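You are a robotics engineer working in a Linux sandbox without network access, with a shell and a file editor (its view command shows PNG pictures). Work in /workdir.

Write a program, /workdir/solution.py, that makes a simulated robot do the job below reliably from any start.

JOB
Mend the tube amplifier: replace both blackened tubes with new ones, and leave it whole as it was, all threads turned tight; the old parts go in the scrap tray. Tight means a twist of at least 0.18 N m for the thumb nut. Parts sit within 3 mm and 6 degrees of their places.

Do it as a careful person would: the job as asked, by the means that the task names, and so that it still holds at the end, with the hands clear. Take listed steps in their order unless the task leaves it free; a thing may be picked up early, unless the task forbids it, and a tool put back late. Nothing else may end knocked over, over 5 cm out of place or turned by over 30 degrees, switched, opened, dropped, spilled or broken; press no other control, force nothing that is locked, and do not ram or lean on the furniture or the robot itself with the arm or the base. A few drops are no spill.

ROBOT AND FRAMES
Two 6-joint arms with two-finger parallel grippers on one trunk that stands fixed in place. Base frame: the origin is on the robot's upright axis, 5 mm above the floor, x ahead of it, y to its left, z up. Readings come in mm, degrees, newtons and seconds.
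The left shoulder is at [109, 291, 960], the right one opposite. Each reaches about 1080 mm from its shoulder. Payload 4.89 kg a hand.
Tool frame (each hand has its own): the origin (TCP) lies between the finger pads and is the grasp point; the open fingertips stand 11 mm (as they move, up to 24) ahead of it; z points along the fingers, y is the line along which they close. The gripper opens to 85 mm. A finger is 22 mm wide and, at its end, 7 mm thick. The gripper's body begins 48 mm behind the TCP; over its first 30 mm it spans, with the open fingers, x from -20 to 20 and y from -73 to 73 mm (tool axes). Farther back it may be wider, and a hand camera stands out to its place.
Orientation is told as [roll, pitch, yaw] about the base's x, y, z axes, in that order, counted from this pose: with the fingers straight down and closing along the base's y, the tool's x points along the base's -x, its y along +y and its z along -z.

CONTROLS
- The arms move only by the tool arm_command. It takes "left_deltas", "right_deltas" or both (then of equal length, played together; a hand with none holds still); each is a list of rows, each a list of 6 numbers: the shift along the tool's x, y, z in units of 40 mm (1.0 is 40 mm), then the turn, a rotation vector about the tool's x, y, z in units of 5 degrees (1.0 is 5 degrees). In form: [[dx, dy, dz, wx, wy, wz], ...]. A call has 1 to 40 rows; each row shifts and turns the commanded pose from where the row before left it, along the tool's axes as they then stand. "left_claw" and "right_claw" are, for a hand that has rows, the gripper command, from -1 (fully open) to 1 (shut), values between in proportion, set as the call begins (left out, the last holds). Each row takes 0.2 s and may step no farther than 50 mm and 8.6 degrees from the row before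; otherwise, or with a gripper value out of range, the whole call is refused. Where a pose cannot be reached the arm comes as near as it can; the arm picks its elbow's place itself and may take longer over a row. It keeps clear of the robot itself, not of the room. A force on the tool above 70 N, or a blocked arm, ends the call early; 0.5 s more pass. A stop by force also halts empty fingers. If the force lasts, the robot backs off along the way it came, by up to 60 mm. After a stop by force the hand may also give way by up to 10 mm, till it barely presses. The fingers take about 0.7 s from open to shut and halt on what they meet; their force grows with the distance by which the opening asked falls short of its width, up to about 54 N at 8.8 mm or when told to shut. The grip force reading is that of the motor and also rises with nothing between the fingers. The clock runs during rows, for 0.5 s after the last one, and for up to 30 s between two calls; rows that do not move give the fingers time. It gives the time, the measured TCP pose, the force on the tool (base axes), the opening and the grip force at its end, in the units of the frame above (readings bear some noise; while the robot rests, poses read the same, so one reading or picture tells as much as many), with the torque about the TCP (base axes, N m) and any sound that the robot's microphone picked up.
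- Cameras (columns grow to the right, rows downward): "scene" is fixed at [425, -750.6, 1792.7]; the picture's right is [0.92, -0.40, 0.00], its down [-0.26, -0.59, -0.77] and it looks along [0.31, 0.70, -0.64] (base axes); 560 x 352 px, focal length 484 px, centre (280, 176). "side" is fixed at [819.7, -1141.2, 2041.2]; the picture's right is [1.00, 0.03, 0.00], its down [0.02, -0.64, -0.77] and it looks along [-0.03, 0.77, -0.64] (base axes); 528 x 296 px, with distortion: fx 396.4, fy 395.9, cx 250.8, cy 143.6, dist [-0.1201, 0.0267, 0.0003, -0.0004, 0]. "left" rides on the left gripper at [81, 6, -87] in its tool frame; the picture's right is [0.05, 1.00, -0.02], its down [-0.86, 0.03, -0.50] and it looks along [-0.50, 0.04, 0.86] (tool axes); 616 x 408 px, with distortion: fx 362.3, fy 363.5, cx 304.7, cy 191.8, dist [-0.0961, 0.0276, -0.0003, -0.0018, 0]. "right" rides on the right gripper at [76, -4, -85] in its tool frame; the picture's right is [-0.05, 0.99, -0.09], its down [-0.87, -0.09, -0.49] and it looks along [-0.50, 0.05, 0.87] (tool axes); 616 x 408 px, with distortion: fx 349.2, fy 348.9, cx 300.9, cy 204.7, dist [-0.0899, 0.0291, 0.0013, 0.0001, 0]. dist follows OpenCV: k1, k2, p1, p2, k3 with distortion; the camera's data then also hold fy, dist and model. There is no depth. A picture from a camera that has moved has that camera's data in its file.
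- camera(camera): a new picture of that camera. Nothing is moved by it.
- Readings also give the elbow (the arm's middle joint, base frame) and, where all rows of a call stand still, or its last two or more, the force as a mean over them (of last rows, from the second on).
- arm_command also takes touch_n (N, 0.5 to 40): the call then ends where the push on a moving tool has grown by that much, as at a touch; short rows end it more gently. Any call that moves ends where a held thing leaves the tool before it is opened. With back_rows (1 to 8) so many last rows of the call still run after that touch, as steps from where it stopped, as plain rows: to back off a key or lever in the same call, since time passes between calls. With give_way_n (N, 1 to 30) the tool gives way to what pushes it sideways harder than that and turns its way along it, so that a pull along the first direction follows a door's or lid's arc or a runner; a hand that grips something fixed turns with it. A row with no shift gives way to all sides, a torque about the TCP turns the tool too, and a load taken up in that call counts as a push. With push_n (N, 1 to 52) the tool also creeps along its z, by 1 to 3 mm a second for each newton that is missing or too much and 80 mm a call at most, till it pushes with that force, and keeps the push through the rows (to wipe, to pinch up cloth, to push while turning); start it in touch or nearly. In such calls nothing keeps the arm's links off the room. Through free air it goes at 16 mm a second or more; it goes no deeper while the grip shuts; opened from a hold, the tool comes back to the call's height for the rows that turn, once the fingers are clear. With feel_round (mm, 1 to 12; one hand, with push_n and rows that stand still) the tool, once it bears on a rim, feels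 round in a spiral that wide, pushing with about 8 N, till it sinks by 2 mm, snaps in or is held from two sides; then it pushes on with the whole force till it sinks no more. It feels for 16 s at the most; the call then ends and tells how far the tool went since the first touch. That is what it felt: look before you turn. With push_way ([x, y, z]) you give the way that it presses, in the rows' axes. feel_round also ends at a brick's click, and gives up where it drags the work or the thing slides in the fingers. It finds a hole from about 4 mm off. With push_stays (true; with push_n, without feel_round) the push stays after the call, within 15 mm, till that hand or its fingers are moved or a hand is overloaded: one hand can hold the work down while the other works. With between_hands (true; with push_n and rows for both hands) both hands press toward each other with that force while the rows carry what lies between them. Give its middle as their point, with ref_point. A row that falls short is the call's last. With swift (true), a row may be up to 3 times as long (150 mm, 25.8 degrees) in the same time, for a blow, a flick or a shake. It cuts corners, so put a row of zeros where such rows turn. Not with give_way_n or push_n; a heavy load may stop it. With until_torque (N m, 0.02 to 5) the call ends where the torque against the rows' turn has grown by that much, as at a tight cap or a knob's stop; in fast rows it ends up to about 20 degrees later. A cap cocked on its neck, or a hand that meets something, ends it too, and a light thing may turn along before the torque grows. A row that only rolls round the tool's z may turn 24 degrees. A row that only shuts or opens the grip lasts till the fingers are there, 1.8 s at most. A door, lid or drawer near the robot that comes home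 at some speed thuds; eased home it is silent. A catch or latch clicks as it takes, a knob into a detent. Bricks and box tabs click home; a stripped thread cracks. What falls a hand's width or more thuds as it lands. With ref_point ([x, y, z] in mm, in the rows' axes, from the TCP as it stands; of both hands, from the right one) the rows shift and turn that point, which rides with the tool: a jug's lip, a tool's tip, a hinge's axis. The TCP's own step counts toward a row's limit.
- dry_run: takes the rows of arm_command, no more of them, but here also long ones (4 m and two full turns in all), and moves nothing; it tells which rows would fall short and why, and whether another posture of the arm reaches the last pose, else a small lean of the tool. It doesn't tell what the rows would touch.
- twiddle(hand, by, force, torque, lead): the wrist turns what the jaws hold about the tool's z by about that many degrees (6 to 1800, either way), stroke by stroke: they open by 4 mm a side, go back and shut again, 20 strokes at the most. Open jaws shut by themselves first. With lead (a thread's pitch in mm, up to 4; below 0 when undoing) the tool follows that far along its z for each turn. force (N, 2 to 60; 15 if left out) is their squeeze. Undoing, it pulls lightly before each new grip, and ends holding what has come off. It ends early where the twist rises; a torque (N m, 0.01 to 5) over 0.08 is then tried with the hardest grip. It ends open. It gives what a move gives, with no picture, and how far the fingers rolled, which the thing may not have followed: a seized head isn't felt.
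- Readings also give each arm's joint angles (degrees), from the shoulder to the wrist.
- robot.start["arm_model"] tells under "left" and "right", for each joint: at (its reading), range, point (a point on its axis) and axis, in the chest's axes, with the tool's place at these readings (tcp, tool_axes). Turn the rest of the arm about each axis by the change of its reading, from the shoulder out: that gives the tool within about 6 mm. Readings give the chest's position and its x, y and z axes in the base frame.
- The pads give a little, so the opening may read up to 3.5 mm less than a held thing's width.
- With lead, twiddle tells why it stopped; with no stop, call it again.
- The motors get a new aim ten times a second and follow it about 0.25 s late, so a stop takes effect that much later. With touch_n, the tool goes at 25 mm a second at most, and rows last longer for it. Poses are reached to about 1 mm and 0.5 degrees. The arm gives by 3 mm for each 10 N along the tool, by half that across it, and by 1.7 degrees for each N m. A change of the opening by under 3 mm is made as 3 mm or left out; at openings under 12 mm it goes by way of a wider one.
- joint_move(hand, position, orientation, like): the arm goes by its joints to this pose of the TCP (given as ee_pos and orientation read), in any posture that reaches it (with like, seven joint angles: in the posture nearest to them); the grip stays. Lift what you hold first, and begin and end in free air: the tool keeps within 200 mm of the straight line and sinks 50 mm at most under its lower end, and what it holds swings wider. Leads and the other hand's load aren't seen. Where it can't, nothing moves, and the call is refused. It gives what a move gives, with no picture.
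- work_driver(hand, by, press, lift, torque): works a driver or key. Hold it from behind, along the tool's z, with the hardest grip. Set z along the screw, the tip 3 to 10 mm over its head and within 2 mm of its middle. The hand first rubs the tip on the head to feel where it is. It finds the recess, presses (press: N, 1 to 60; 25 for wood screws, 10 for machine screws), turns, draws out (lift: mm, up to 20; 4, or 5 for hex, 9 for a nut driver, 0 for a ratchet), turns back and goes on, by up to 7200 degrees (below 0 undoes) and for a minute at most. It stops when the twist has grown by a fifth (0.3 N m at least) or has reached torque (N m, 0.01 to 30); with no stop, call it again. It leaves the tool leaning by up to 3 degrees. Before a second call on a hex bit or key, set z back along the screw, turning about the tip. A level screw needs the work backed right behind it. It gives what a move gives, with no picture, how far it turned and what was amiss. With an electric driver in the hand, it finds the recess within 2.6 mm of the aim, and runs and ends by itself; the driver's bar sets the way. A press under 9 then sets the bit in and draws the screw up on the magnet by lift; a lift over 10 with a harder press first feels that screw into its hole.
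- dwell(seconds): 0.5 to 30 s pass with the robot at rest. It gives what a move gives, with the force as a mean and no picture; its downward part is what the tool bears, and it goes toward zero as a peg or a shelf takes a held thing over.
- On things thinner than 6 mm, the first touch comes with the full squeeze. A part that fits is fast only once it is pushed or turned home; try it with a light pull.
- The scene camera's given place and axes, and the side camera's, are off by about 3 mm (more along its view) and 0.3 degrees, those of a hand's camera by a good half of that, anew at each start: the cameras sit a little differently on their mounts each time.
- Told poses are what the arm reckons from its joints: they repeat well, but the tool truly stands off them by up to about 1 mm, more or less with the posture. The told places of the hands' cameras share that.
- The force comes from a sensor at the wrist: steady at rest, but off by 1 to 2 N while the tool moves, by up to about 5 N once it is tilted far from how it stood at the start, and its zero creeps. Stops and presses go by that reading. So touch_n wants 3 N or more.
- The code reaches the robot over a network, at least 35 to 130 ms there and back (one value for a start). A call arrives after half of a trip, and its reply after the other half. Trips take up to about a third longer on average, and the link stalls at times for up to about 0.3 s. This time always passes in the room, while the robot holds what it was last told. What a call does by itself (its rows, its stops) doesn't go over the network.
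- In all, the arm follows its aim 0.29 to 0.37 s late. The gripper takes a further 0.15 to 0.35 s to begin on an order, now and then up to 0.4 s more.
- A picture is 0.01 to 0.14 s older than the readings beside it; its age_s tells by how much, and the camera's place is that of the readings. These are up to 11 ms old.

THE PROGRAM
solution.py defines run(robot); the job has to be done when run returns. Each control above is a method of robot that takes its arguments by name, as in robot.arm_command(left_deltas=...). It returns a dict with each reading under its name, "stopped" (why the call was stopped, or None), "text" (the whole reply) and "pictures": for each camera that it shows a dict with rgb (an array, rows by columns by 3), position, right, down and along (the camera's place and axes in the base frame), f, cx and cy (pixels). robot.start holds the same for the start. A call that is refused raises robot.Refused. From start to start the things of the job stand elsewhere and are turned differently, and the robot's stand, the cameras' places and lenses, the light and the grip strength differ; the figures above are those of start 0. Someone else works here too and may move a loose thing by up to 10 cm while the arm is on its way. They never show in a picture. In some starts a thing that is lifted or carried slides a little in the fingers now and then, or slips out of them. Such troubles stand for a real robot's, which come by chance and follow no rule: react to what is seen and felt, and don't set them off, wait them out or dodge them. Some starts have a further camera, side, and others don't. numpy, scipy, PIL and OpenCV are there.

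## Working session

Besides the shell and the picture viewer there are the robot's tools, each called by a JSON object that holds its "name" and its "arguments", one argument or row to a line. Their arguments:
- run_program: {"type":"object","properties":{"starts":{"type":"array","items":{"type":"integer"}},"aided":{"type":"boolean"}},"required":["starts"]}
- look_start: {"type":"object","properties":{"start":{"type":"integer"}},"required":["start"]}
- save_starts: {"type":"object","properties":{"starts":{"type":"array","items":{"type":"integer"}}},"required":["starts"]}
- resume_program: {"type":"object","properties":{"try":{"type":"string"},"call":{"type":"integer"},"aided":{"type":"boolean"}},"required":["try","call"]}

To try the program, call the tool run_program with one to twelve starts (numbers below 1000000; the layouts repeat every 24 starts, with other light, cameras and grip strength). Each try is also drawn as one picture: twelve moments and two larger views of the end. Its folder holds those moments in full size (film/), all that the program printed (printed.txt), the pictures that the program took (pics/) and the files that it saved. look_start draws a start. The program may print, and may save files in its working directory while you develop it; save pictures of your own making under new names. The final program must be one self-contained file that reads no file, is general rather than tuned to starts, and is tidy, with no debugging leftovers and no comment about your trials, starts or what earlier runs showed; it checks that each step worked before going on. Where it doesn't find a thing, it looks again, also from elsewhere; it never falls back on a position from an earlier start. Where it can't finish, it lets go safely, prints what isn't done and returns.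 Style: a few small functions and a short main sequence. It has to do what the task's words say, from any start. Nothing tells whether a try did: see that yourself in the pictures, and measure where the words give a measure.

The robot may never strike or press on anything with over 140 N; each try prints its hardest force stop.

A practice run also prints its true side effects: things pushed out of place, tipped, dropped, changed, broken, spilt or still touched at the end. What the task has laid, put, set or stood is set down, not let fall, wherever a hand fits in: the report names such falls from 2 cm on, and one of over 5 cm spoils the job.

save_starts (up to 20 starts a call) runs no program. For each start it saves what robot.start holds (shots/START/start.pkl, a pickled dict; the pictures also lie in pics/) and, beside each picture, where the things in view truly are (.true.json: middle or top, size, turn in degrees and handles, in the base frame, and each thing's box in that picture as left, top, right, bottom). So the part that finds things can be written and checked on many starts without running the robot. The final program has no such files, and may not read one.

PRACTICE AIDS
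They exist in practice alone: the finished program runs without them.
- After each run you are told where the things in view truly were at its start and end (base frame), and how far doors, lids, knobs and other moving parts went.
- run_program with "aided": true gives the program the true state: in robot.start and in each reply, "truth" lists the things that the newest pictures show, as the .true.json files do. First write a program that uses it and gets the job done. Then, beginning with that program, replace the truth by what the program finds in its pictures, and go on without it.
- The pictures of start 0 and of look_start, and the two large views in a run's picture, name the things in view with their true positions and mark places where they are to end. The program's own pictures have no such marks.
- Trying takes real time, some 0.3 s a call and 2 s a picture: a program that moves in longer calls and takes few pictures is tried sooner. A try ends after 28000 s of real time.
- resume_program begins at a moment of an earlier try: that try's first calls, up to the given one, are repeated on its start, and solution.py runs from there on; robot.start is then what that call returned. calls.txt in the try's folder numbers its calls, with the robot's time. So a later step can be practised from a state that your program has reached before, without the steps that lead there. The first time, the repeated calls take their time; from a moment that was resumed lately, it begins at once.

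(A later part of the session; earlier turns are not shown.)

```bash
cd /workdir && wc -l src/* && ls runs | tail -15
```

```text
   94 src/a_geo.py
   96 src/b_arm.py
  207 src/c_pic.py
  205 src/d_hand.py
  408 src/e_parts.py
  290 src/f_bench.py
  182 src/g_moves.py
  106 src/z_main.py
 1588 total
034_start106
035_start106
036_start106
037_start120
037_start121
037_start122
037_start124
037_start125
037_start126
037_start129
037_start130
037_start131
037_start132
037_start133
037_start134
```

```bash
cd /workdir && cat src/g_moves.py src/z_main.py
```

```text
# ---------------------------------------------------------------- taking and placing

def hover(pose):
    """The pose from which the hand sees what it is about to take, or has let go, at this one."""
    return shift(z=40) @ pose @ shift(z=-35)


def sight(hand, part, span):
    """Check by the hand's camera that a part is within span of where it is believed to be, and note just where."""
    share, pose = part.examine(hand.look(), span)
    if share > part.least_share:
        part.pose = pose
    return share > part.least_share


def stroke(bench, part, way, tilts, lift):
    """Draw the shut fingertips along a way of poses, in the first tilt that has room, by lift over where they touch."""
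    hand, solids = bench.nearest_hand(at(way[0])), bench.solids(part)
    for tilt in tilts:
        poses = [hand.eased(tip @ tilt @ FINGERS_DOWN @ shift(z=-fingertip(0))) for tip in way]
        if all(reaches(hand.side, pose) and clearance(hand.balls(pose, 0), solids) > 2 for pose in poses):
            bench.travel(hand, shift(z=30) @ poses[0], 0)
            felt = shift(z=hand.lower(poses[0], 10) + lift)
            hand.follow([felt @ pose for pose in poses], touch_n=25)
            hand.rise(part.size[2] + 20, 10)
            bench.locate(part)
            return True
    return False


def stand_up(bench, cage):
    """Tip a fallen cage upright by drawing the upper rim of its open end over the lower one, and down."""
    width, height = cage.size[::2]
    pivot = frame(at(cage.pose, [-width / 2, 0, -height]), cage.pose[:3, 1], Z)
    arc = [at(turn(Y, angle), [-8, 0, width - angle / 18]) for angle in range(0, 60, 4)]
    way = [pivot @ shift(*point + 11 * X) for point in [*arc, *np.linspace(arc[-1], (12, 0, 20), 10), (36, 0, 26)]]
    return stroke(bench, cage, way, [turn(Z, yaw) for yaw in (180, 0)], -1)


def shove(bench, part):
    """Push a part along the ground, away from what is near it, and toward the robot if it lies far out."""
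    balls, solids = placed(part.pose, part.balls), bench.solids(part, floor=-200)
    foot = np.r_[balls[:, :2].mean(axis=0), (balls[:, 2] - balls[:, 3]).min()]
    length = bearing(np.linalg.svd(balls[:, :2] - foot[:2])[2][0])
    tilts = [turn(Z, yaw) @ turn(Y, tilt) for tilt, yaw in product((0, 25, 45), range(0, 360, 30))]

    def cost(way):
        room = np.mean([min(60, clearance(placed(shift(*way * k), balls), solids)) for k in (10, 35, 60)])
        return max(900, np.linalg.norm(foot + 60 * way - bench.nearest_hand(foot).base)) - room

    for way in sorted((at(turn(Z, length + yaw), X) for yaw in range(0, 360, 90)), key=cost)[:3]:
        behind = foot + way * (((balls[:, :3] - foot) @ way - balls[:, 3]).min() - 20)
        if stroke(bench, part, [shift(*behind + k * way) for k in range(0, 70, 4)], tilts, 3):
            break


def choose(bench, part, places):
    """The plan for a part, if any. One that cannot go straight to a place is first laid down more handily."""
    merit, *plan = bench.plan(part, places, least=-3)
    if merit < part.bearable - 4 * part.tries:
        relay = bench.plan(part, bench.handy_places(part))
        plan = relay[1:] if relay[0] - 6 > merit else plan
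    return plan


def approach(bench, part, places):
    """Bring a hand over a part, and see that the part is still there: (hand, its pose, hold, place)."""
    part.decoys, misses = [], 0
    if part.mishaps > 1 and not part.fitted:
        bench.locate(part)
    for _ in range(8):
        plan = choose(bench, part, places(part))
        if not plan:
            if part.mishaps in (2, 6) and not part.fitted:
                shove(bench, part)
            raise Trouble("neither hand can get at the %s" % part.name)
        hand, pose, hold, _ = plan
        if apart(hand.pose, hover(pose @ hold)) < 60 and part.seen_by is hand:
            return plan
        bench.travel(hand, hover(pose @ hold), part.opening)
        part.seen_by = hand if sight(hand, part, 4 if part.fitted else 20) else None
        if not part.seen_by:
            misses += 1
            part.decoys += [part.pose] * (misses > 1 and not part.fitted)
            if part.fitted and misses % 2:
                bench.measure_chassis()
            else:
                bench.locate(part)
    raise Trouble("the %s is not where it was seen" % part.name)


def grasp(bench, hand, part, pose, hold):
    """Come down on a part and grip it. Beside a low part the fingers feel for the ground."""
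    part.seen_by = None
    bench.travel(hand, shift(z=35) @ pose @ hold, part.opening)
    left = hand.lower(pose @ hold, 20 * part.low)
    if left > (11 if part.low else 5):
        raise Trouble("the fingers meet something on their way to the %s" % part.name)
    felt = shift(z=left + 1.5 + fingertip(part.size[0]) - fingertip(part.opening) if hand.stopped else 0)
    hand.settle(felt @ pose @ hold)
    part.grip(hand, 7)
    hand.part, hand.heard, hand.taken_from = part, "", pose if isinstance(part, Tube) else felt @ pose
    hand.hold = nudged(hold, step_between(hand.taken_from @ hold, hand.pose) * ALONG_PADS)


def take(bench, hand, part, pose, hold):
    """Grip a part and lift it, out of its seat if it sits in one."""
    grasp(bench, hand, part, pose, hold)
    if part.fitted:
        part.loosen(hand)
        part.fitted = False
    else:
        hand.rise(part.travel if at(pose)[2] - part.size[2] > bench.point(0, 0, -20)[2] else 40, 12)


def check_hold(hand):
    """See how the part lies in the fingers now; it can have slid and turned between them."""
    part, picture = hand.part, hand.look()
    picture.pose, before = hand.mount, inv(hand.hold)
    slide = at(sweep(picture, part.outline, before, 14)[1])[0] - at(before)[0]
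    guesses = [shift(x, 0, 15) @ turn(Y, angle) @ shift(z=-15) @ before @ shift(z=z * part.play[2])
               for x, angle, z in product((0, slide), (0, -8, 8), (0, -0.4, 0.4))]
    share, pose = max((fit([picture], part.outline, guess, part.play, (3, 2.5, 2, 1.5, 1.2, 0.8, 0.8), in_view=0.4)
                       for guess in guesses), key=first)
    if share > 0.9 * part.least_share:
        hand.hold = inv(pose)
    return share > 0.9 * part.least_share


def release(hand):
    """Open the fingers a little and draw them up and away."""
    part, hand.part = hand.part, None
    part.pose, part.seen_by = hand.pose @ inv(hand.hold), None
    hand.grip(part.size[0] + 7)
    hand.rise(40, 15)
    hand.move(hand.pose @ shift(z=-35))


def put(bench, hand, place):
    """Take the held part to a place and leave it there, made fast if the place is its seat."""
    part = hand.part
    home = not isinstance(part, OldTube) and apart(place, bench.chassis.pose @ part.seat) < 1
    height = shift(z=part.travel if home else 40)
    bench.travel(hand, height @ place @ hand.hold)
    if not check_hold(hand) and home:
        raise Trouble("the %s is not seen in the fingers" % part.name)
    hand.move(height @ place @ hand.hold)
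    if home:
        part.fasten(hand, place @ hand.hold)
    elif not -19 < hand.lower(place @ hand.hold, 22) < part.perch:
        raise Trouble("the %s does not come to rest where it should" % part.name)
    part.fitted = home
    release(hand)
    if home:
        part.pose = place
    if not (home and part.locks or sight(hand, part, 2 if home else 25)):
        bench.locate(part)


def bring(bench, part, places):
    """Bring a part to one of the poses that places(part) gives."""
    if isinstance(part, Cage) and part.pose[2, 2] < 0.7:
        stand_up(bench, part)
    hand, pose, hold, place = approach(bench, part, places)
    take(bench, hand, part, pose, hold)
    put(bench, hand, place)


def recover(bench):
    """After a mishap, free the hand: set down what it still holds, or look for what it has lost."""
    hand, part = bench.hand, bench.hand.part
    if not part:
        hand.grip(hand.width + 4)
        return hand.rise(45, 15)
    if abs(hand.width - part.size[0]) < 4 and not hand.is_anchored() and hand.lift(part.travel):
        part.fitted = False
        place = bench.best_place(hand, part, hand.hold, bench.free_places(part))[1]
        return put(bench, hand, hand.taken_from if place is None else place)
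    release(hand)
    bench.locate(part)


# ---------------------------------------------------------------- the job

def seek_amplifier(bench):
    """Find the amplifier in the first pictures, or else in more of them, taken from high over the bench."""
    pictures = [Picture(shot) for shot in bench.robot.start["pictures"].values()]
    for lookout in ((600, 300, 1200), (560, 600, 1250), (680, 220, 1250)):
        with suppress(Trouble):
            return bench.find_amplifier(pictures)
        for hand in sorted(bench.hands, key=lambda each: each is not bench.hand):
            pose = MIRROR[hand.side] @ shift(*lookout) @ FINGERS_DOWN @ MIRROR[hand.side]
            hand.follow(hand.route(pose, (70, 0)))
            pictures.append(hand.look())
    bench.find_amplifier(pictures[-6:])


def survey(bench):
    """Find all the things of the job, and list the job's steps as (action, part)."""
    seek_amplifier(bench)
    scale = bench.chassis.scale
    covers = [bench.fitted(Nut, y, CAGE_TOP + Nut.SIZE[2]) for y in (STUD_Y, -STUD_Y)]
    covers += [bench.fitted(Cage, 0, CAGE_TOP), bench.fitted(Bar, 0, BAR_TOP)]
    old = [bench.fitted(OldTube, y, SOCKET_TOP + Tube.BASE) for y in (-SOCKET_Y, SOCKET_Y)]
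    new = [NewTube(scale, seat=tube.seat) for tube in old[::-1]]
    bench.look_round([bench.tray, *new], [Stand(scale)])
    for tube in new:
        bench.locate(tube)
    return ([(park, part) for part in covers] + [(action, tube) for tube in old for action in (unplug, scrap)]
            + [(mount, part) for part in new + covers[::-1]])


def park(bench, part):
    bring(bench, part, bench.free_places)
    return part.pose[2, 2] > 0.9 and not part.fitted


def unplug(bench, tube):
    """If the other hand can hold the chassis down, pull a tube out and stand it back in its socket loosely."""
    bench.measure_chassis()
    merit, hand, pose, hold, press = bench.plan_pull(tube)
    if tube.fitted and merit > -np.inf:
        helper = bench.other(hand)
        helper.grip(0)
        bench.travel(helper, shift(z=30) @ press)
        helper.brace(press)
        bench.travel(hand, hover(pose @ hold), tube.opening)
        grasp(bench, hand, tube, pose, hold)
        tube.pull(hand, 26, 2)
        tube.enter(hand, pose @ hand.hold)
        release(hand)
        tube.pose = bench.chassis.pose @ tube.seat
        bench.withdraw()
    return True


def scrap(bench, tube):
    for twin in bench.twins(tube):
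        if not twin.fitted:
            bench.locate(twin)
    bench.measure_chassis()
    bring(bench, tube, bench.tray_places)
    bench.locate(bench.tray)
    return bench.tray.contains(tube)


def mount(bench, part):
    bench.measure_chassis()
    bring(bench, part, bench.seats)
    return part.fitted


def work(bench, action, part):
    """Do a step till it has worked, putting things right after a mishap."""
    mishap, part.mishaps = False, 0
    for tries in range(12):
        part.tries = tries
        try:
            if mishap:
                recover(bench)
                bench.withdraw()
                mishap = False
            if action(bench, part):
                return
        except Trouble as trouble:
            print("Trying anew, as", trouble)
            mishap, part.mishaps = True, part.mishaps + 1
    raise Trouble("the %s cannot be brought to its place" % part.name)


def run(robot):
    bench, steps = Bench(robot), []
    try:
        steps = survey(bench)
        while steps:
            work(bench, *steps[0])
            del steps[0]
        print("The amplifier is mended.")
    except Trouble as trouble:
        undone = ", ".join("%s the %s" % (action.__name__, part.name) for action, part in steps)
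        print("Giving up, as %s. Not done: %s." % (trouble, undone or "the whole job"))
        with suppress(Trouble):
            recover(bench)
    if bench.chassis and not bench.hand.part:
        with suppress(Trouble):
            bench.withdraw()
```

```bash
cd /workdir && cat src/d_hand.py src/f_bench.py
```

```text
# ---------------------------------------------------------------- one hand

STILL = np.zeros(6)
ALONG_PADS = (1, 0, 1, 0, 1, 0)           # the shifts and turns of a part that closing the fingers does not take out
OPEN, HARDEST = 85.0, 15.0                # the widest opening, and the squeeze that gives the hardest grip
REST = level(470, 400, 1150) @ FINGERS_DOWN
SIGHT = np.array([-0.40, 0.0, 0.92])      # the camera's line of sight past the fingers
OPEN_PADS = np.vstack([line(*edge) * [1, k, 1] for k in (-1, 1) for edge in (
    ((-10.8, 42.65, -20), (-10.8, 42.65, 4), 10), ((-6, 42.65, 10.8), (6, 42.65, 10.8), 10),
    ((11, 43, 7.7), (11, 48, 7.7), 8), ((11, 49.15, 1), (11, 49.15, 6.5), 5))])


class Hand:
    """One arm with its gripper and camera, its latest readings and the part that it holds."""

    def __init__(self, robot, side):
        self.robot, self.side, self.base = robot, side, at(MIRROR[side], ARM_BASE)
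        self.part, self.taken_from, self.hold = None, None, None      # hold is the tool's pose in the frame of the part
        self.tare, self.bracing = 0.0, False      # the upward force in free air; whether it holds the chassis down
        self.heard = ""                           # the sounds since it took the part
        self.read(robot.start)
        picture = Picture(robot.start["pictures"][side])
        self.told_mount = inv(self.pose) @ picture.pose
        self.mount, self.mount_share = self.told_mount, 0.6
        self.calibrate(picture)

    def read(self, reply):
        side = self.side
        roll, pitch, yaw = reply[side + "_orientation"]
        self.pose = level(*reply[side + "_ee_pos"], yaw) @ turn(Y, pitch) @ turn(X, roll) @ FINGERS_DOWN
        self.force, self.twist = np.array(reply[side + "_wrist_force"]), reply[side + "_wrist_torque"][2]
        self.width, self.stopped = reply[side + "_width"], reply["stopped"] or ""
        self.heard += str(reply.get("heard") or "")

    def call(self, control, **arguments):
        try:
            self.read(control(**arguments))
        except self.robot.Refused as refusal:
            raise Trouble(refusal) from refusal

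    def play(self, steps, width=None, **feeling):
        """Run steps (mm and degrees along the tool's axes). A stop that was not felt for is trouble."""
        rows = (np.reshape(steps, (-1, 6)) / [40, 40, 40, 5, 5, 5]).tolist()
        claw = {} if width is None else {self.side + "_claw": float(np.clip(1 - 2 * width / OPEN, -1, 1))}
        for start in range(0, len(rows), 40):
            self.call(self.robot.arm_command, **{self.side + "_deltas": rows[start:start + 40]}, **claw, **feeling)
            if self.stopped and not feeling or "left the tool" in self.stopped:
                raise Trouble(self.stopped)
            if self.stopped:
                break

    def grip(self, width):
        self.play([STILL], width)

    def follow(self, poses, **options):
        self.play([step_between(a, b) for a, b in zip([self.pose, *poses], poses)] + [STILL], **options)

    def move(self, goal, stride=30.0, **options):
        """Go straight to a pose, by at most stride a row."""
        self.follow([self.eased(pose) for pose in straight(self.pose, goal, stride)], **options)

    def settle(self, goal):
        """Go just to a pose that is near."""
        for _ in range(3):
            if np.abs(step_between(self.pose, self.eased(goal))).max() > 0.35:
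                self.move(goal, 15)

    def rise(self, height, stride=20.0, **feeling):
        self.move(shift(z=height) @ self.pose, stride, **feeling)

    def lower(self, goal, beyond):
        """Go down to a pose, and on by up to beyond, till something is touched: the height left over the pose."""
        near = shift(z=min(5, self.over(goal))) @ goal
        way = straight(self.pose, near, 5) + straight(near, shift(z=-beyond) @ goal, 1.5)
        self.follow([self.eased(pose) for pose in way], touch_n=4)
        return self.over(goal)

    def over(self, pose):
        return self.pose[2, 3] - pose[2, 3]

    def press(self, force, **feeling):
        self.play([STILL] * 10, push_n=force, push_way=(-self.pose[2, :3]).tolist(), **feeling)

    def brace(self, pose):
        """Come down on the deck at a pose and stay pressed on it, without pushing it sideways."""
        if abs(self.lower(pose, 10)) > 7:
            raise Trouble("the fingers do not find the deck")
        self.bracing, idle = True, self.force
        self.press(48)
        self.play([np.r_[0.2 * (self.force - idle)[:2] @ self.pose[:2, :3], 0, 0, 0]])

    def relax(self):
        """Back off till the hand no longer presses."""
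        for _ in range(6):
            if self.force[2] > self.tare + 3:
                self.rise((self.force[2] - self.tare) * 0.3, 4)

    def is_anchored(self):
        """Whether what is held stands a light pull; if not, it is lifted a little."""
        for _ in range(3):
            start = self.pose
            self.rise(6, 0.8, touch_n=5)
            if not self.stopped or self.over(start) < 1:
                break
        return bool(self.stopped)

    def is_laden(self):
        """Whether more hangs on the hand than any one part weighs."""
        return self.force[2] < self.tare - 11

    def lift(self, height):
        """Lift what is held and tell whether it came freely; if it did not, go back down."""
        start = self.pose
        self.rise(height, 5, touch_n=9)
        if self.stopped or self.is_laden():
            self.move(start, 3)
            return False
        return True

    def spin(self, angle, pace=23.0, pitch=0.0, **feeling):
        """Roll clockwise about the fingers, by pace a row, along a thread of this pitch."""
        count = max(1, int(np.ceil(abs(angle) / pace)))
        self.play([np.array([0, 0, pitch / 360, 0, 0, 1]) * angle / count] * count, **feeling)

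    def roll(self):
        """How far the wrist stands clockwise from the middle of its range."""
        return -MIRROR[self.side][1, 1] * posture_of(self.side, self.pose)[5]

    def eased(self, pose, pivot=20 * Z, most=45):
        """The pose, leaned away from the arm's base about a point of the tool as little as it takes to reach it."""
        axis = unit(np.cross(at(pose, pivot) - self.base, Z)) @ pose[:3, :3]
        leaned = (pose @ shift(*pivot) @ turn(axis, angle) @ shift(*-pivot) for angle in range(most))
        return next((option for option in leaned if reaches(self.side, option)), pose)

    def balls(self, pose, width):
        load = [placed(inv(self.hold), self.part.balls)] if self.part else []
        return np.vstack([placed(pose, np.vstack([PALM, finger_balls(width), *load])),
                          arm_balls(self.side, posture_of(self.side, pose))])

    def solids(self, pose, width):
        balls = np.vstack([placed(pose, np.vstack([PALM, finger_balls(width)[::4] + [0, 0, 0, 3]])),
                           arm_balls(self.side, posture_of(self.side, pose))])
        return [block(shift(*ball[:3]), 0 * Z, 0 * Z, 1.2 * ball[3]) for ball in balls]

    def comfort(self, pose, width, solids):
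        """How well the hand can come down to a pose among the solids: 0 at best, minus infinity if it cannot."""
        if not reaches(self.side, self.eased(pose, most=5)):
            return -np.inf
        balls, gap = self.balls(pose, width), np.inf
        for height in (0, 12, 24):
            gap = min(gap, clearance(placed(shift(z=height), balls), solids))
            if gap < -0.5:
                return -np.inf
        strain = ((posture_of(self.side, pose)[3:] / (60, 58, 180)) ** 4).sum()
        return -10 / (gap + 0.7) - 5 * (not reaches(self.side, pose)) - strain

    def route(self, goal, lifts):
        """Poses that lead to the goal, with the wrist raised by lifts after the start and before the end."""
        start, end = posture_of(self.side, self.pose), posture_of(self.side, goal)
        stops, poses = [start, start.copy(), end.copy(), end], []
        for stop, lift in zip(stops[1:3], lifts):
            stop[2] += lift
            stop[1] = min(stop[1], np.sqrt(ARM_LENGTH ** 2 - stop[2] ** 2))
        for a, b in zip(stops, stops[1:]):
            probes = [pose_of(self.side, posture) for posture in np.linspace(a, b, 6)]
            steps = 5 * np.array([step_between(p, q) for p, q in zip(probes, probes[1:])])
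            count = max(np.linalg.norm(steps[:, :3], axis=1).max() / 36, np.linalg.norm(steps[:, 3:], axis=1).max() / 8)
            poses += [pose_of(self.side, posture) for posture in np.linspace(a, b, int(count + 0.999) + 1)[1:]]
        return poses or [goal]

    def travel(self, goal, solids, width=None):
        """Go to a pose, and the fingers to a width, by the lowest route that keeps clear of the solids."""
        def room(pose):
            return min(clearance(self.balls(pose, span), solids) for span in {self.width, width} - {None})

        ends = [(pose, room(pose) - 2) for pose in (self.pose, goal)]
        for lifts in sorted(product((0, 30, 70, 120, 180, 260), repeat=2), key=sum):
            poses = self.route(goal, lifts)
            halves = [nudged(a, step_between(a, b) / 2) for a, b in zip([self.pose, *poses], poses)]
            if all(room(pose) > min(18, *(gap + apart(pose, end) / 20 for end, gap in ends))
                   for pose in halves + poses):
                self.follow(poses, width=width)
                self.tare = self.force[2]
                return
        raise Trouble("there is no clear way for the %s hand" % self.side)

    def calibrate(self, picture):
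        """Find how the camera truly sits on the hand from the open fingers in its picture."""
        picture.pose = self.told_mount
        for depth in (-3, 0, 3):
            pose = sweep(picture, lambda eye: OPEN_PADS, shift(z=depth), 7)[1]
            share, pose = fit([picture], lambda eye: OPEN_PADS, pose, (9, 9, 9, 0, 0, 0.3), (1.5, 1.0, 0.7))
            if share > self.mount_share:
                self.mount, self.mount_share = inv(pose) @ self.told_mount, share

    def look(self):
        picture = Picture(self.robot.camera(camera=self.side)["pictures"][self.side])
        self.pose = picture.pose @ inv(self.told_mount)
        if self.width > OPEN - 0.5 and self.mount_share < 0.9:
            self.calibrate(picture)
        picture.pose = self.pose @ self.mount
        picture.blot(placed(self.pose, finger_balls(self.width)))
        return picture


# ---------------------------------------------------------------- the bench

WORKPLACE = np.array([750.0, 100.0, 800.0])      # the middle of the region in which the amplifier's deck is sought
MAP_SPAN, MAP_CELL = 750, 3
AROUND = ((70, 380), (-60, 300), (-100, -210), (50, -290), (160, -80), (170, 130), (170, -350), (-130, 40))


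def spot_amplifier(pictures):
    """The rough pose of the chassis, from the dark silhouette of its cage and transformers: (merit, pose)."""
    cage = lattice((-27, 27), (-78, 78), (0, CAGE_TOP))
    bodies = [cage, *(lattice((7 * k, 53 * k), (97, 154), (0, 52)) for k in (-1, 1))]
    shades = [np.nan_to_num(darkness(picture.rgb), nan=-5) for picture in pictures]

    def merit(pose):
        return sum(contrast(*view, [at(pose, body) for body in bodies], 15) for view in zip(pictures, shades))

    places = np.vstack([spots(picture, WORKPLACE + 52 * Z, 750, 80, darkness, 5) for picture in pictures]) - 52 * Z
    starts = [sorted((level(*place, yaw) for yaw in range(0, 360, 20)), key=merit)[-3:] for place in places]
    return max((climb(merit, start, 16, 10) for start in sum(starts, [])), key=first, default=(0, None))


def find_nuts(picture, rough):
    """Points on the lines of sight to the two nuts on the cage."""
    nuts = np.array([[0, STUD_Y, 0], [0, -STUD_Y, 0]])
    face = np.vstack([circle(12.6, count=36), circle(3.2, count=12)])
    edges = np.vstack([rectangle(*Cage.SIZE[:2]) - 13 * Z, *(face + nut for nut in nuts)])
    pose = max((sweep(picture, lambda eye: edges, rough @ shift(z=CAGE_TOP + height), 35, range(-8, 9))
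                for height in range(-15, 42, 4)), key=first)[1]
    shares, poses = zip(*(Nut(1).refit(picture, pose @ shift(*nut), 3, give=(9, 9, 9, 0, 0, 0)) for nut in nuts))
    if min(shares) < 0.5:
        raise Trouble("the two thumb nuts are not seen")
    return np.array([at(pose) for pose in poses])


def bare_ground(picture, centre):
    """Which cells of the bench's map round centre a picture shows as plain, bright ground."""
    grid, rgb = picture.plan(centre, MAP_SPAN, MAP_CELL)
    slope = np.linalg.norm(np.gradient(blur(np.log(rgb + 20), 1.2), axis=(0, 1)), axis=(0, 3))
    plain = (slope < 0.055) & (rgb.max(axis=2) > 70) & (np.linalg.norm(grid - at(picture.pose), axis=2) < 560)
    return ndimage.binary_erosion(plain, iterations=2)


class Bench:
    """The two hands, and all that has been found on the bench."""

    def __init__(self, robot):
        self.robot, self.hands, self.tray = robot, [Hand(robot, side) for side in MIRROR], Tray(1.0)
        self.hand = self.hands[0]      # the one that is at work
        self.chassis, self.things, self.middle, self.bare = None, [], None, False

    def point(self, *measures):
        """A point that is given by nominal measures in the chassis' frame."""
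        return at(self.chassis.pose, np.multiply(measures, self.chassis.scale))

    def solids(self, but=None, floor=-25):
        ground = block(shift(*self.point(0, 0, MAT)), (-2000, -2000, -500), (2000, 2000, floor))
        bodies = [thing.solids() for thing in [self.chassis, *self.things] if thing is not but]
        return sum(bodies + [hand.solids(hand.pose, 0) for hand in self.hands if hand.bracing], [ground])

    def twins(self, thing):
        return [other for other in self.things if other is not thing and type(other) is type(thing)]

    def nearest_hand(self, point):
        return min(self.hands, key=lambda hand: np.linalg.norm(point - hand.base))

    def other(self, hand):
        return self.hands[hand is self.hands[0]]

    def rest(self, hand):
        pose = MIRROR[hand.side] @ REST @ MIRROR[hand.side]
        if hand.bracing:
            hand.rise(40, 5)
            hand.bracing = False
        if apart(hand.pose, pose) > 100:
            hand.travel(pose, self.solids(floor=30))

    def withdraw(self):
        self.rest(self.hand)
        self.rest(self.other(self.hand))

    def travel(self, hand, goal, width=None):
        """Take a hand to a pose, with the other one out of the way unless it holds the chassis."""
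        if not self.other(hand).bracing:
            self.rest(self.other(hand))
        self.hand = hand
        hand.travel(hand.eased(goal), self.solids(hand.part, floor=30), width)

    def view(self, target, distance, yaw):
        """A picture of a point from about this far off; yaw is counted from the front of the chassis."""
        hand = self.nearest_hand(target)
        for farther, swerve in product((0, 40, 90, 160), (0, -25, 25, -60, 60)):
            aim = at(hand.mount) + (distance + farther) * SIGHT
            pose = level(*target, bearing(self.chassis.pose[:, 0]) + yaw + swerve) @ FINGERS_DOWN @ shift(*-aim)
            pose = hand.eased(pose, aim)
            if reaches(hand.side, pose) and clearance(hand.balls(pose, OPEN), self.solids(floor=30)) > 30:
                self.travel(hand, pose, OPEN)
                return hand.look()
        raise Trouble("no camera can be brought to %s" % np.round(target))

    def find_amplifier(self, pictures):
        """Measure the closed amplifier: where it stands and how large it is."""
        merit, rough = spot_amplifier(pictures)
        if merit < 0.8:
            raise Trouble("the amplifier is not seen")
        self.chassis, self.things = Chassis(1.0, rough), [Cage(1.2, rough @ shift(z=1.2 * CAGE_TOP))]
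        views = [self.view(self.point(0, 0, CAGE_TOP), 220, yaw) for yaw in (-65, 0, 65)]
        left, right = (triangulate(views, sightings) for sightings in zip(*(find_nuts(view, rough) for view in views)))
        scale = np.hypot(*(left - right)[:2]) / (2 * STUD_Y)
        top = frame((left + right) / 2 - 13.3 * scale * Z, left - right, Z)
        top = fit(views, lambda eye: rectangle(*Cage.SIZE[:2]) * scale, top, (0, 0, 5, 0, 0, 0))[1]
        transformers = lattice((-35, -27, 27, 35), (115, 130, 145), [52]) * scale
        pose = min((top @ level(0, 0, -CAGE_TOP * scale, yaw) for yaw in (0, 180)),
                   key=lambda way: np.nanmean([view.colours(at(way, transformers)) for view in views]))
        self.chassis, self.things, self.middle = Chassis(scale, pose), [], at(pose, (MAT - 4) * scale * Z)

    def fitted(self, kind, y, height):
        """A part that sits on the chassis."""
        seat = shift(0, y * self.chassis.scale, height * self.chassis.scale)
        part = kind(self.chassis.scale, self.chassis.pose @ seat, seat)
        part.fitted = True
        self.things.append(part)
        return part

    def measure_chassis(self):
        """See where the chassis stands now, with all that sits on it."""
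        chassis, parts = self.chassis, [thing for thing in self.things if thing.fitted]
        chassis.cover = [solid for part in parts for solid in part.solids()]
        for yaws, span in (((-55, 55), 25), ((0, 70), 120), ((-70, 0), 120)):
            views = [self.view(self.point(0, 10, 70), 200 + span, yaw) for yaw in yaws]
            share, pose = max((fit(views, chassis.outline, chassis.refit(view, chassis.pose, span, chassis.turns)[1],
                                   chassis.give) for view in views), key=first)
            if share > chassis.least_share:
                for part in parts:
                    part.pose = pose @ inv(chassis.pose) @ part.pose
                chassis.pose = pose
                return
        raise Trouble("the chassis is not seen")

    def spot(self, thing, picture, near, span, levels=(MAT,)):
        """Search a picture for a thing on the ground or on the chassis: (share, pose).

        Its twin and what it was mistaken for are left out.
        """
        for pose in [*(twin.pose for twin in self.twins(thing)), *thing.decoys]:
            picture.blot(placed(pose, thing.balls + [0, 0, 0, 3]))
        found, solids = [(0.0, None)], self.solids(thing)
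        for height in levels:
            share, pose = thing.search(picture, np.r_[near[:2], self.point(0, 0, height)[2]], span)
            outside = share and gaps(at(pose)[None], self.chassis.solids()[:2])[0] > -8
            if outside and (height == MAT or clearance(placed(pose, thing.balls), solids) < 15):
                found.append((share, pose))
        return max(found, key=first)

    def note(self, thing, share, pose):
        """Note where a thing is if enough of it was seen, and tell whether it was."""
        if share > thing.least_share:
            thing.pose = pose
            self.things += [thing] * (thing not in self.things)
            if thing.seat is not None:
                offset = inv(self.chassis.pose @ thing.seat) @ pose
                thing.fitted = np.hypot(*offset[:2, 3]) < 7 and offset[2, 3] > -12 and offset[2, 2] > 0.9
                thing.pose = self.chassis.pose @ thing.seat if thing.fitted else pose
        return share > thing.least_share

    def look_round(self, needed, wanted=()):
        """Look round the chassis till the needed things are found, noting the wanted ones and the bare ground."""
        missing = [*needed, *wanted]
        for count, (yaw, (x, y)) in enumerate(product((0, -90, 90), AROUND)):
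            centre = self.point(x, y, MAT)
            with suppress(Trouble):
                picture = self.view(centre, 400, yaw)
                self.bare |= bare_ground(picture, self.middle)
                missing = [thing for thing in missing if not self.note(thing, *self.spot(thing, picture, centre, 260))]
            if count >= 3 and not set(needed) & set(missing):
                return
        raise Trouble("the %s is not found" % missing[0].name)

    def locate(self, thing):
        """Find a thing again: near where it was, or else anywhere on the bench."""
        near, best = at(thing.pose), (0.0, None)
        for yaw in np.roll((0, -90, 90), thing.mishaps // 2):
            if best[0] < thing.least_share + 0.2:
                picture = self.view(near, 300, yaw)
                moved = self.spot(thing, picture, near, 140, thing.levels)
                best = max(best, moved, thing.examine(picture, 4), key=first)
        if not self.note(thing, *best):
            self.look_round([thing])

    def free_places(self, part):
        """Poses in which a part lies on bare ground, well away from all else, the best first: (merit, pose)."""
        rooms, solids = ndimage.distance_transform_edt(self.bare) * MAP_CELL, self.solids(part, floor=-200)
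        wish, places = self.point(*part.parking), []
        for cell in np.argwhere(rooms[::6, ::6] > 20) * 6:
            point = np.r_[cell * MAP_CELL - MAP_SPAN + self.middle[:2], wish[2]]
            for yaw in part.parked_yaws if np.linalg.norm(point - self.nearest_hand(point).base) < 1060 else ():
                pose = part.laid(point, bearing(self.chassis.pose[:, 0]) + yaw)
                balls = placed(pose, part.balls)
                room = ndimage.map_coordinates(rooms, (cell + (balls[:, :2] - point[:2]) / MAP_CELL).T, order=0).min()
                gap = clearance(balls, solids) if room > 9 else 0
                if gap > 20:
                    merit = -35 / min(room, 40) - 100 / min(gap, part.size[2] + 30) + (abs(yaw) == 90) / 2
                    places.append((merit - np.linalg.norm(point - wish) / 60, pose))
        return sorted(places, key=first, reverse=True)

    def tray_places(self, tube):
        """Poses for a tube along a side of the tray, first those with least way left to settle: (merit, pose)."""
        twin, places = self.twins(tube)[0], []
        held = np.vstack([tube.balls, beads((0, -22, tube.GRIP), (0, 22, tube.GRIP), 13, 2)])
        for quarter, side, margin, tilt in product(range(4), (-1, 1), (36, 39, 43), (0, 12, 24)):
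            aside = self.tray.size[1 - quarter % 2] / 2 - margin
            pose = (self.tray.pose @ level(0, 0, -27, 90 * quarter)
                    @ tube.laid(np.array([21, side * aside, 1]), 0) @ turn(Y, tilt))
            if clearance(placed(pose, tube.balls), self.tray.solids()) > 3:
                raised = [placed(shift(z=z) @ pose, held) for z in range(0, 30, 3)]
                lift = 3 * sum(clearance(balls, Tube.solids(twin)) < 0 for balls in raised)
                crosswise = abs(pose[:2, 1] @ twin.pose[:2, 2])
                places.append(((aside - 2 * lift - 0.8 * tilt) / 6 - 15 * crosswise, pose))
        return sorted(places, key=first, reverse=True)

    def seats(self, part):
        return [(0, self.chassis.pose @ part.seat @ turn(Z, spin)) for spin in part.spins]

    def best_place(self, hand, part, hold, places):
        """The place, of those given best first, that a hand serves best with this hold: (merit, pose)."""
        solids, best = self.solids(part), (-np.inf, None)
        for merit, pose in places:
            merit -= places[0][0]
            if merit - 0.3 > best[0]:
                best = max(best, (merit + hand.comfort(pose @ hold, part.size[0] + 7, solids), pose), key=first)
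        return best

    def plan(self, part, places, least=-np.inf):
        """The best way to bring a part to one of the places: (merit, hand, its pose as the hold sees it, hold, place).

        Holds whose merit is under least are left out. After mishaps the merits are shaken, so that others are tried.
        """
        solids, best, known = self.solids(part), (-np.inf,), {}
        chance, main = np.random.default_rng(part.mishaps), self.nearest_hand(at(self.chassis.pose))
        takes = [(merit + hand.comfort(pose @ hold, part.opening, solids) - (hand is not main)
                  - 2 * max(0, part.mishaps - 1) * chance.random(), hand, pose, hold)
                 for hand, (merit, pose, hold) in product(self.hands, part.holds(part.pose)) if merit > least]
        for merit, hand, pose, hold in sorted(takes, key=first, reverse=True):
            if merit - 0.3 > best[0]:
                key = hand.side, hold.tobytes()
                if key not in known:
                    known[key] = self.best_place(hand, part, hold, places)
                best = max(best, (merit + known[key][0], hand, pose, hold, known[key][1]), key=first)
        return best

    def presses(self, hand, tube):
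        """The best poses in which a hand's shut fingers press on the deck beside a tube: (merit, pose)."""
        solids, found = self.solids(floor=40), []
        for x, y in product((-32, -45, -56, 32), (0, -26, 26, -50)):
            point = self.point(x, tube.seat[1, 3] / tube.scale + y, 0)
            for swerve, tilt, roll in product((0, -20, 20), (0, 15, 30, 45, 55), (0, -150, 150)):
                tip = level(*point + (1 + 11 * np.sin(np.radians(tilt))) * Z, bearing(point - hand.base) + swerve)
                pose = tip @ turn(Y, -tilt) @ turn(Z, roll) @ FINGERS_DOWN @ shift(z=-fingertip(0))
                if reaches(hand.side, pose):
                    found.append((hand.comfort(shift(z=4) @ pose, 0, solids) - np.hypot(x, y) / 8 - tilt / 30, pose))
        return sorted(found, key=first)[-40:]

    def pulls(self, hand, tube):
        """The best holds in which to pull a tube, leaning away from the other arm: (merit, its pose, hold)."""
        solids, found = self.solids(tube), []
        for spin, slant in product(tube.spins, (20, 30, 45)):
            pose, hold = tube.pose @ turn(Z, spin), tube.hold(slant, 32)
            lean = (pose @ hold)[:3, 2] @ unit(self.other(hand).base - at(pose))
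            found.append((hand.comfort(pose @ hold, tube.opening, solids) + 3 * lean, pose, hold))
        return sorted(found, key=first, reverse=True)[:8]

    def plan_pull(self, tube):
        """How one hand pulls a tube while the other presses on the deck: (merit, hand, its pose, hold, press)."""
        hand = self.nearest_hand(at(tube.pose))
        helper, plans = self.other(hand), [(-np.inf, hand, None, None, None)]
        presses = self.presses(helper, tube)
        for merit, pose, hold in self.pulls(hand, tube):
            body = hand.solids(pose @ hold, tube.opening)
            plans += [(merit + worth, hand, pose, hold, press) for worth, press in presses
                      if clearance(helper.balls(press, 0), body) > 6]
        return max(plans, key=first)

    def handy_places(self, part):
        """The free places from which the hand that serves the chassis can take a part in its best hold."""
        hand, solids, places = self.nearest_hand(at(self.chassis.pose)), self.solids(part), self.free_places(part)
        laid = part.laid(0 * Z, 0)
        _, pose, hold = max(part.holds(laid), key=first)
        return [(merit, place) for merit, place in places
                if hand.comfort(shift(z=-8) @ place @ inv(laid) @ pose @ hold @ shift(z=-15), OPEN, solids) > -1.5]
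```

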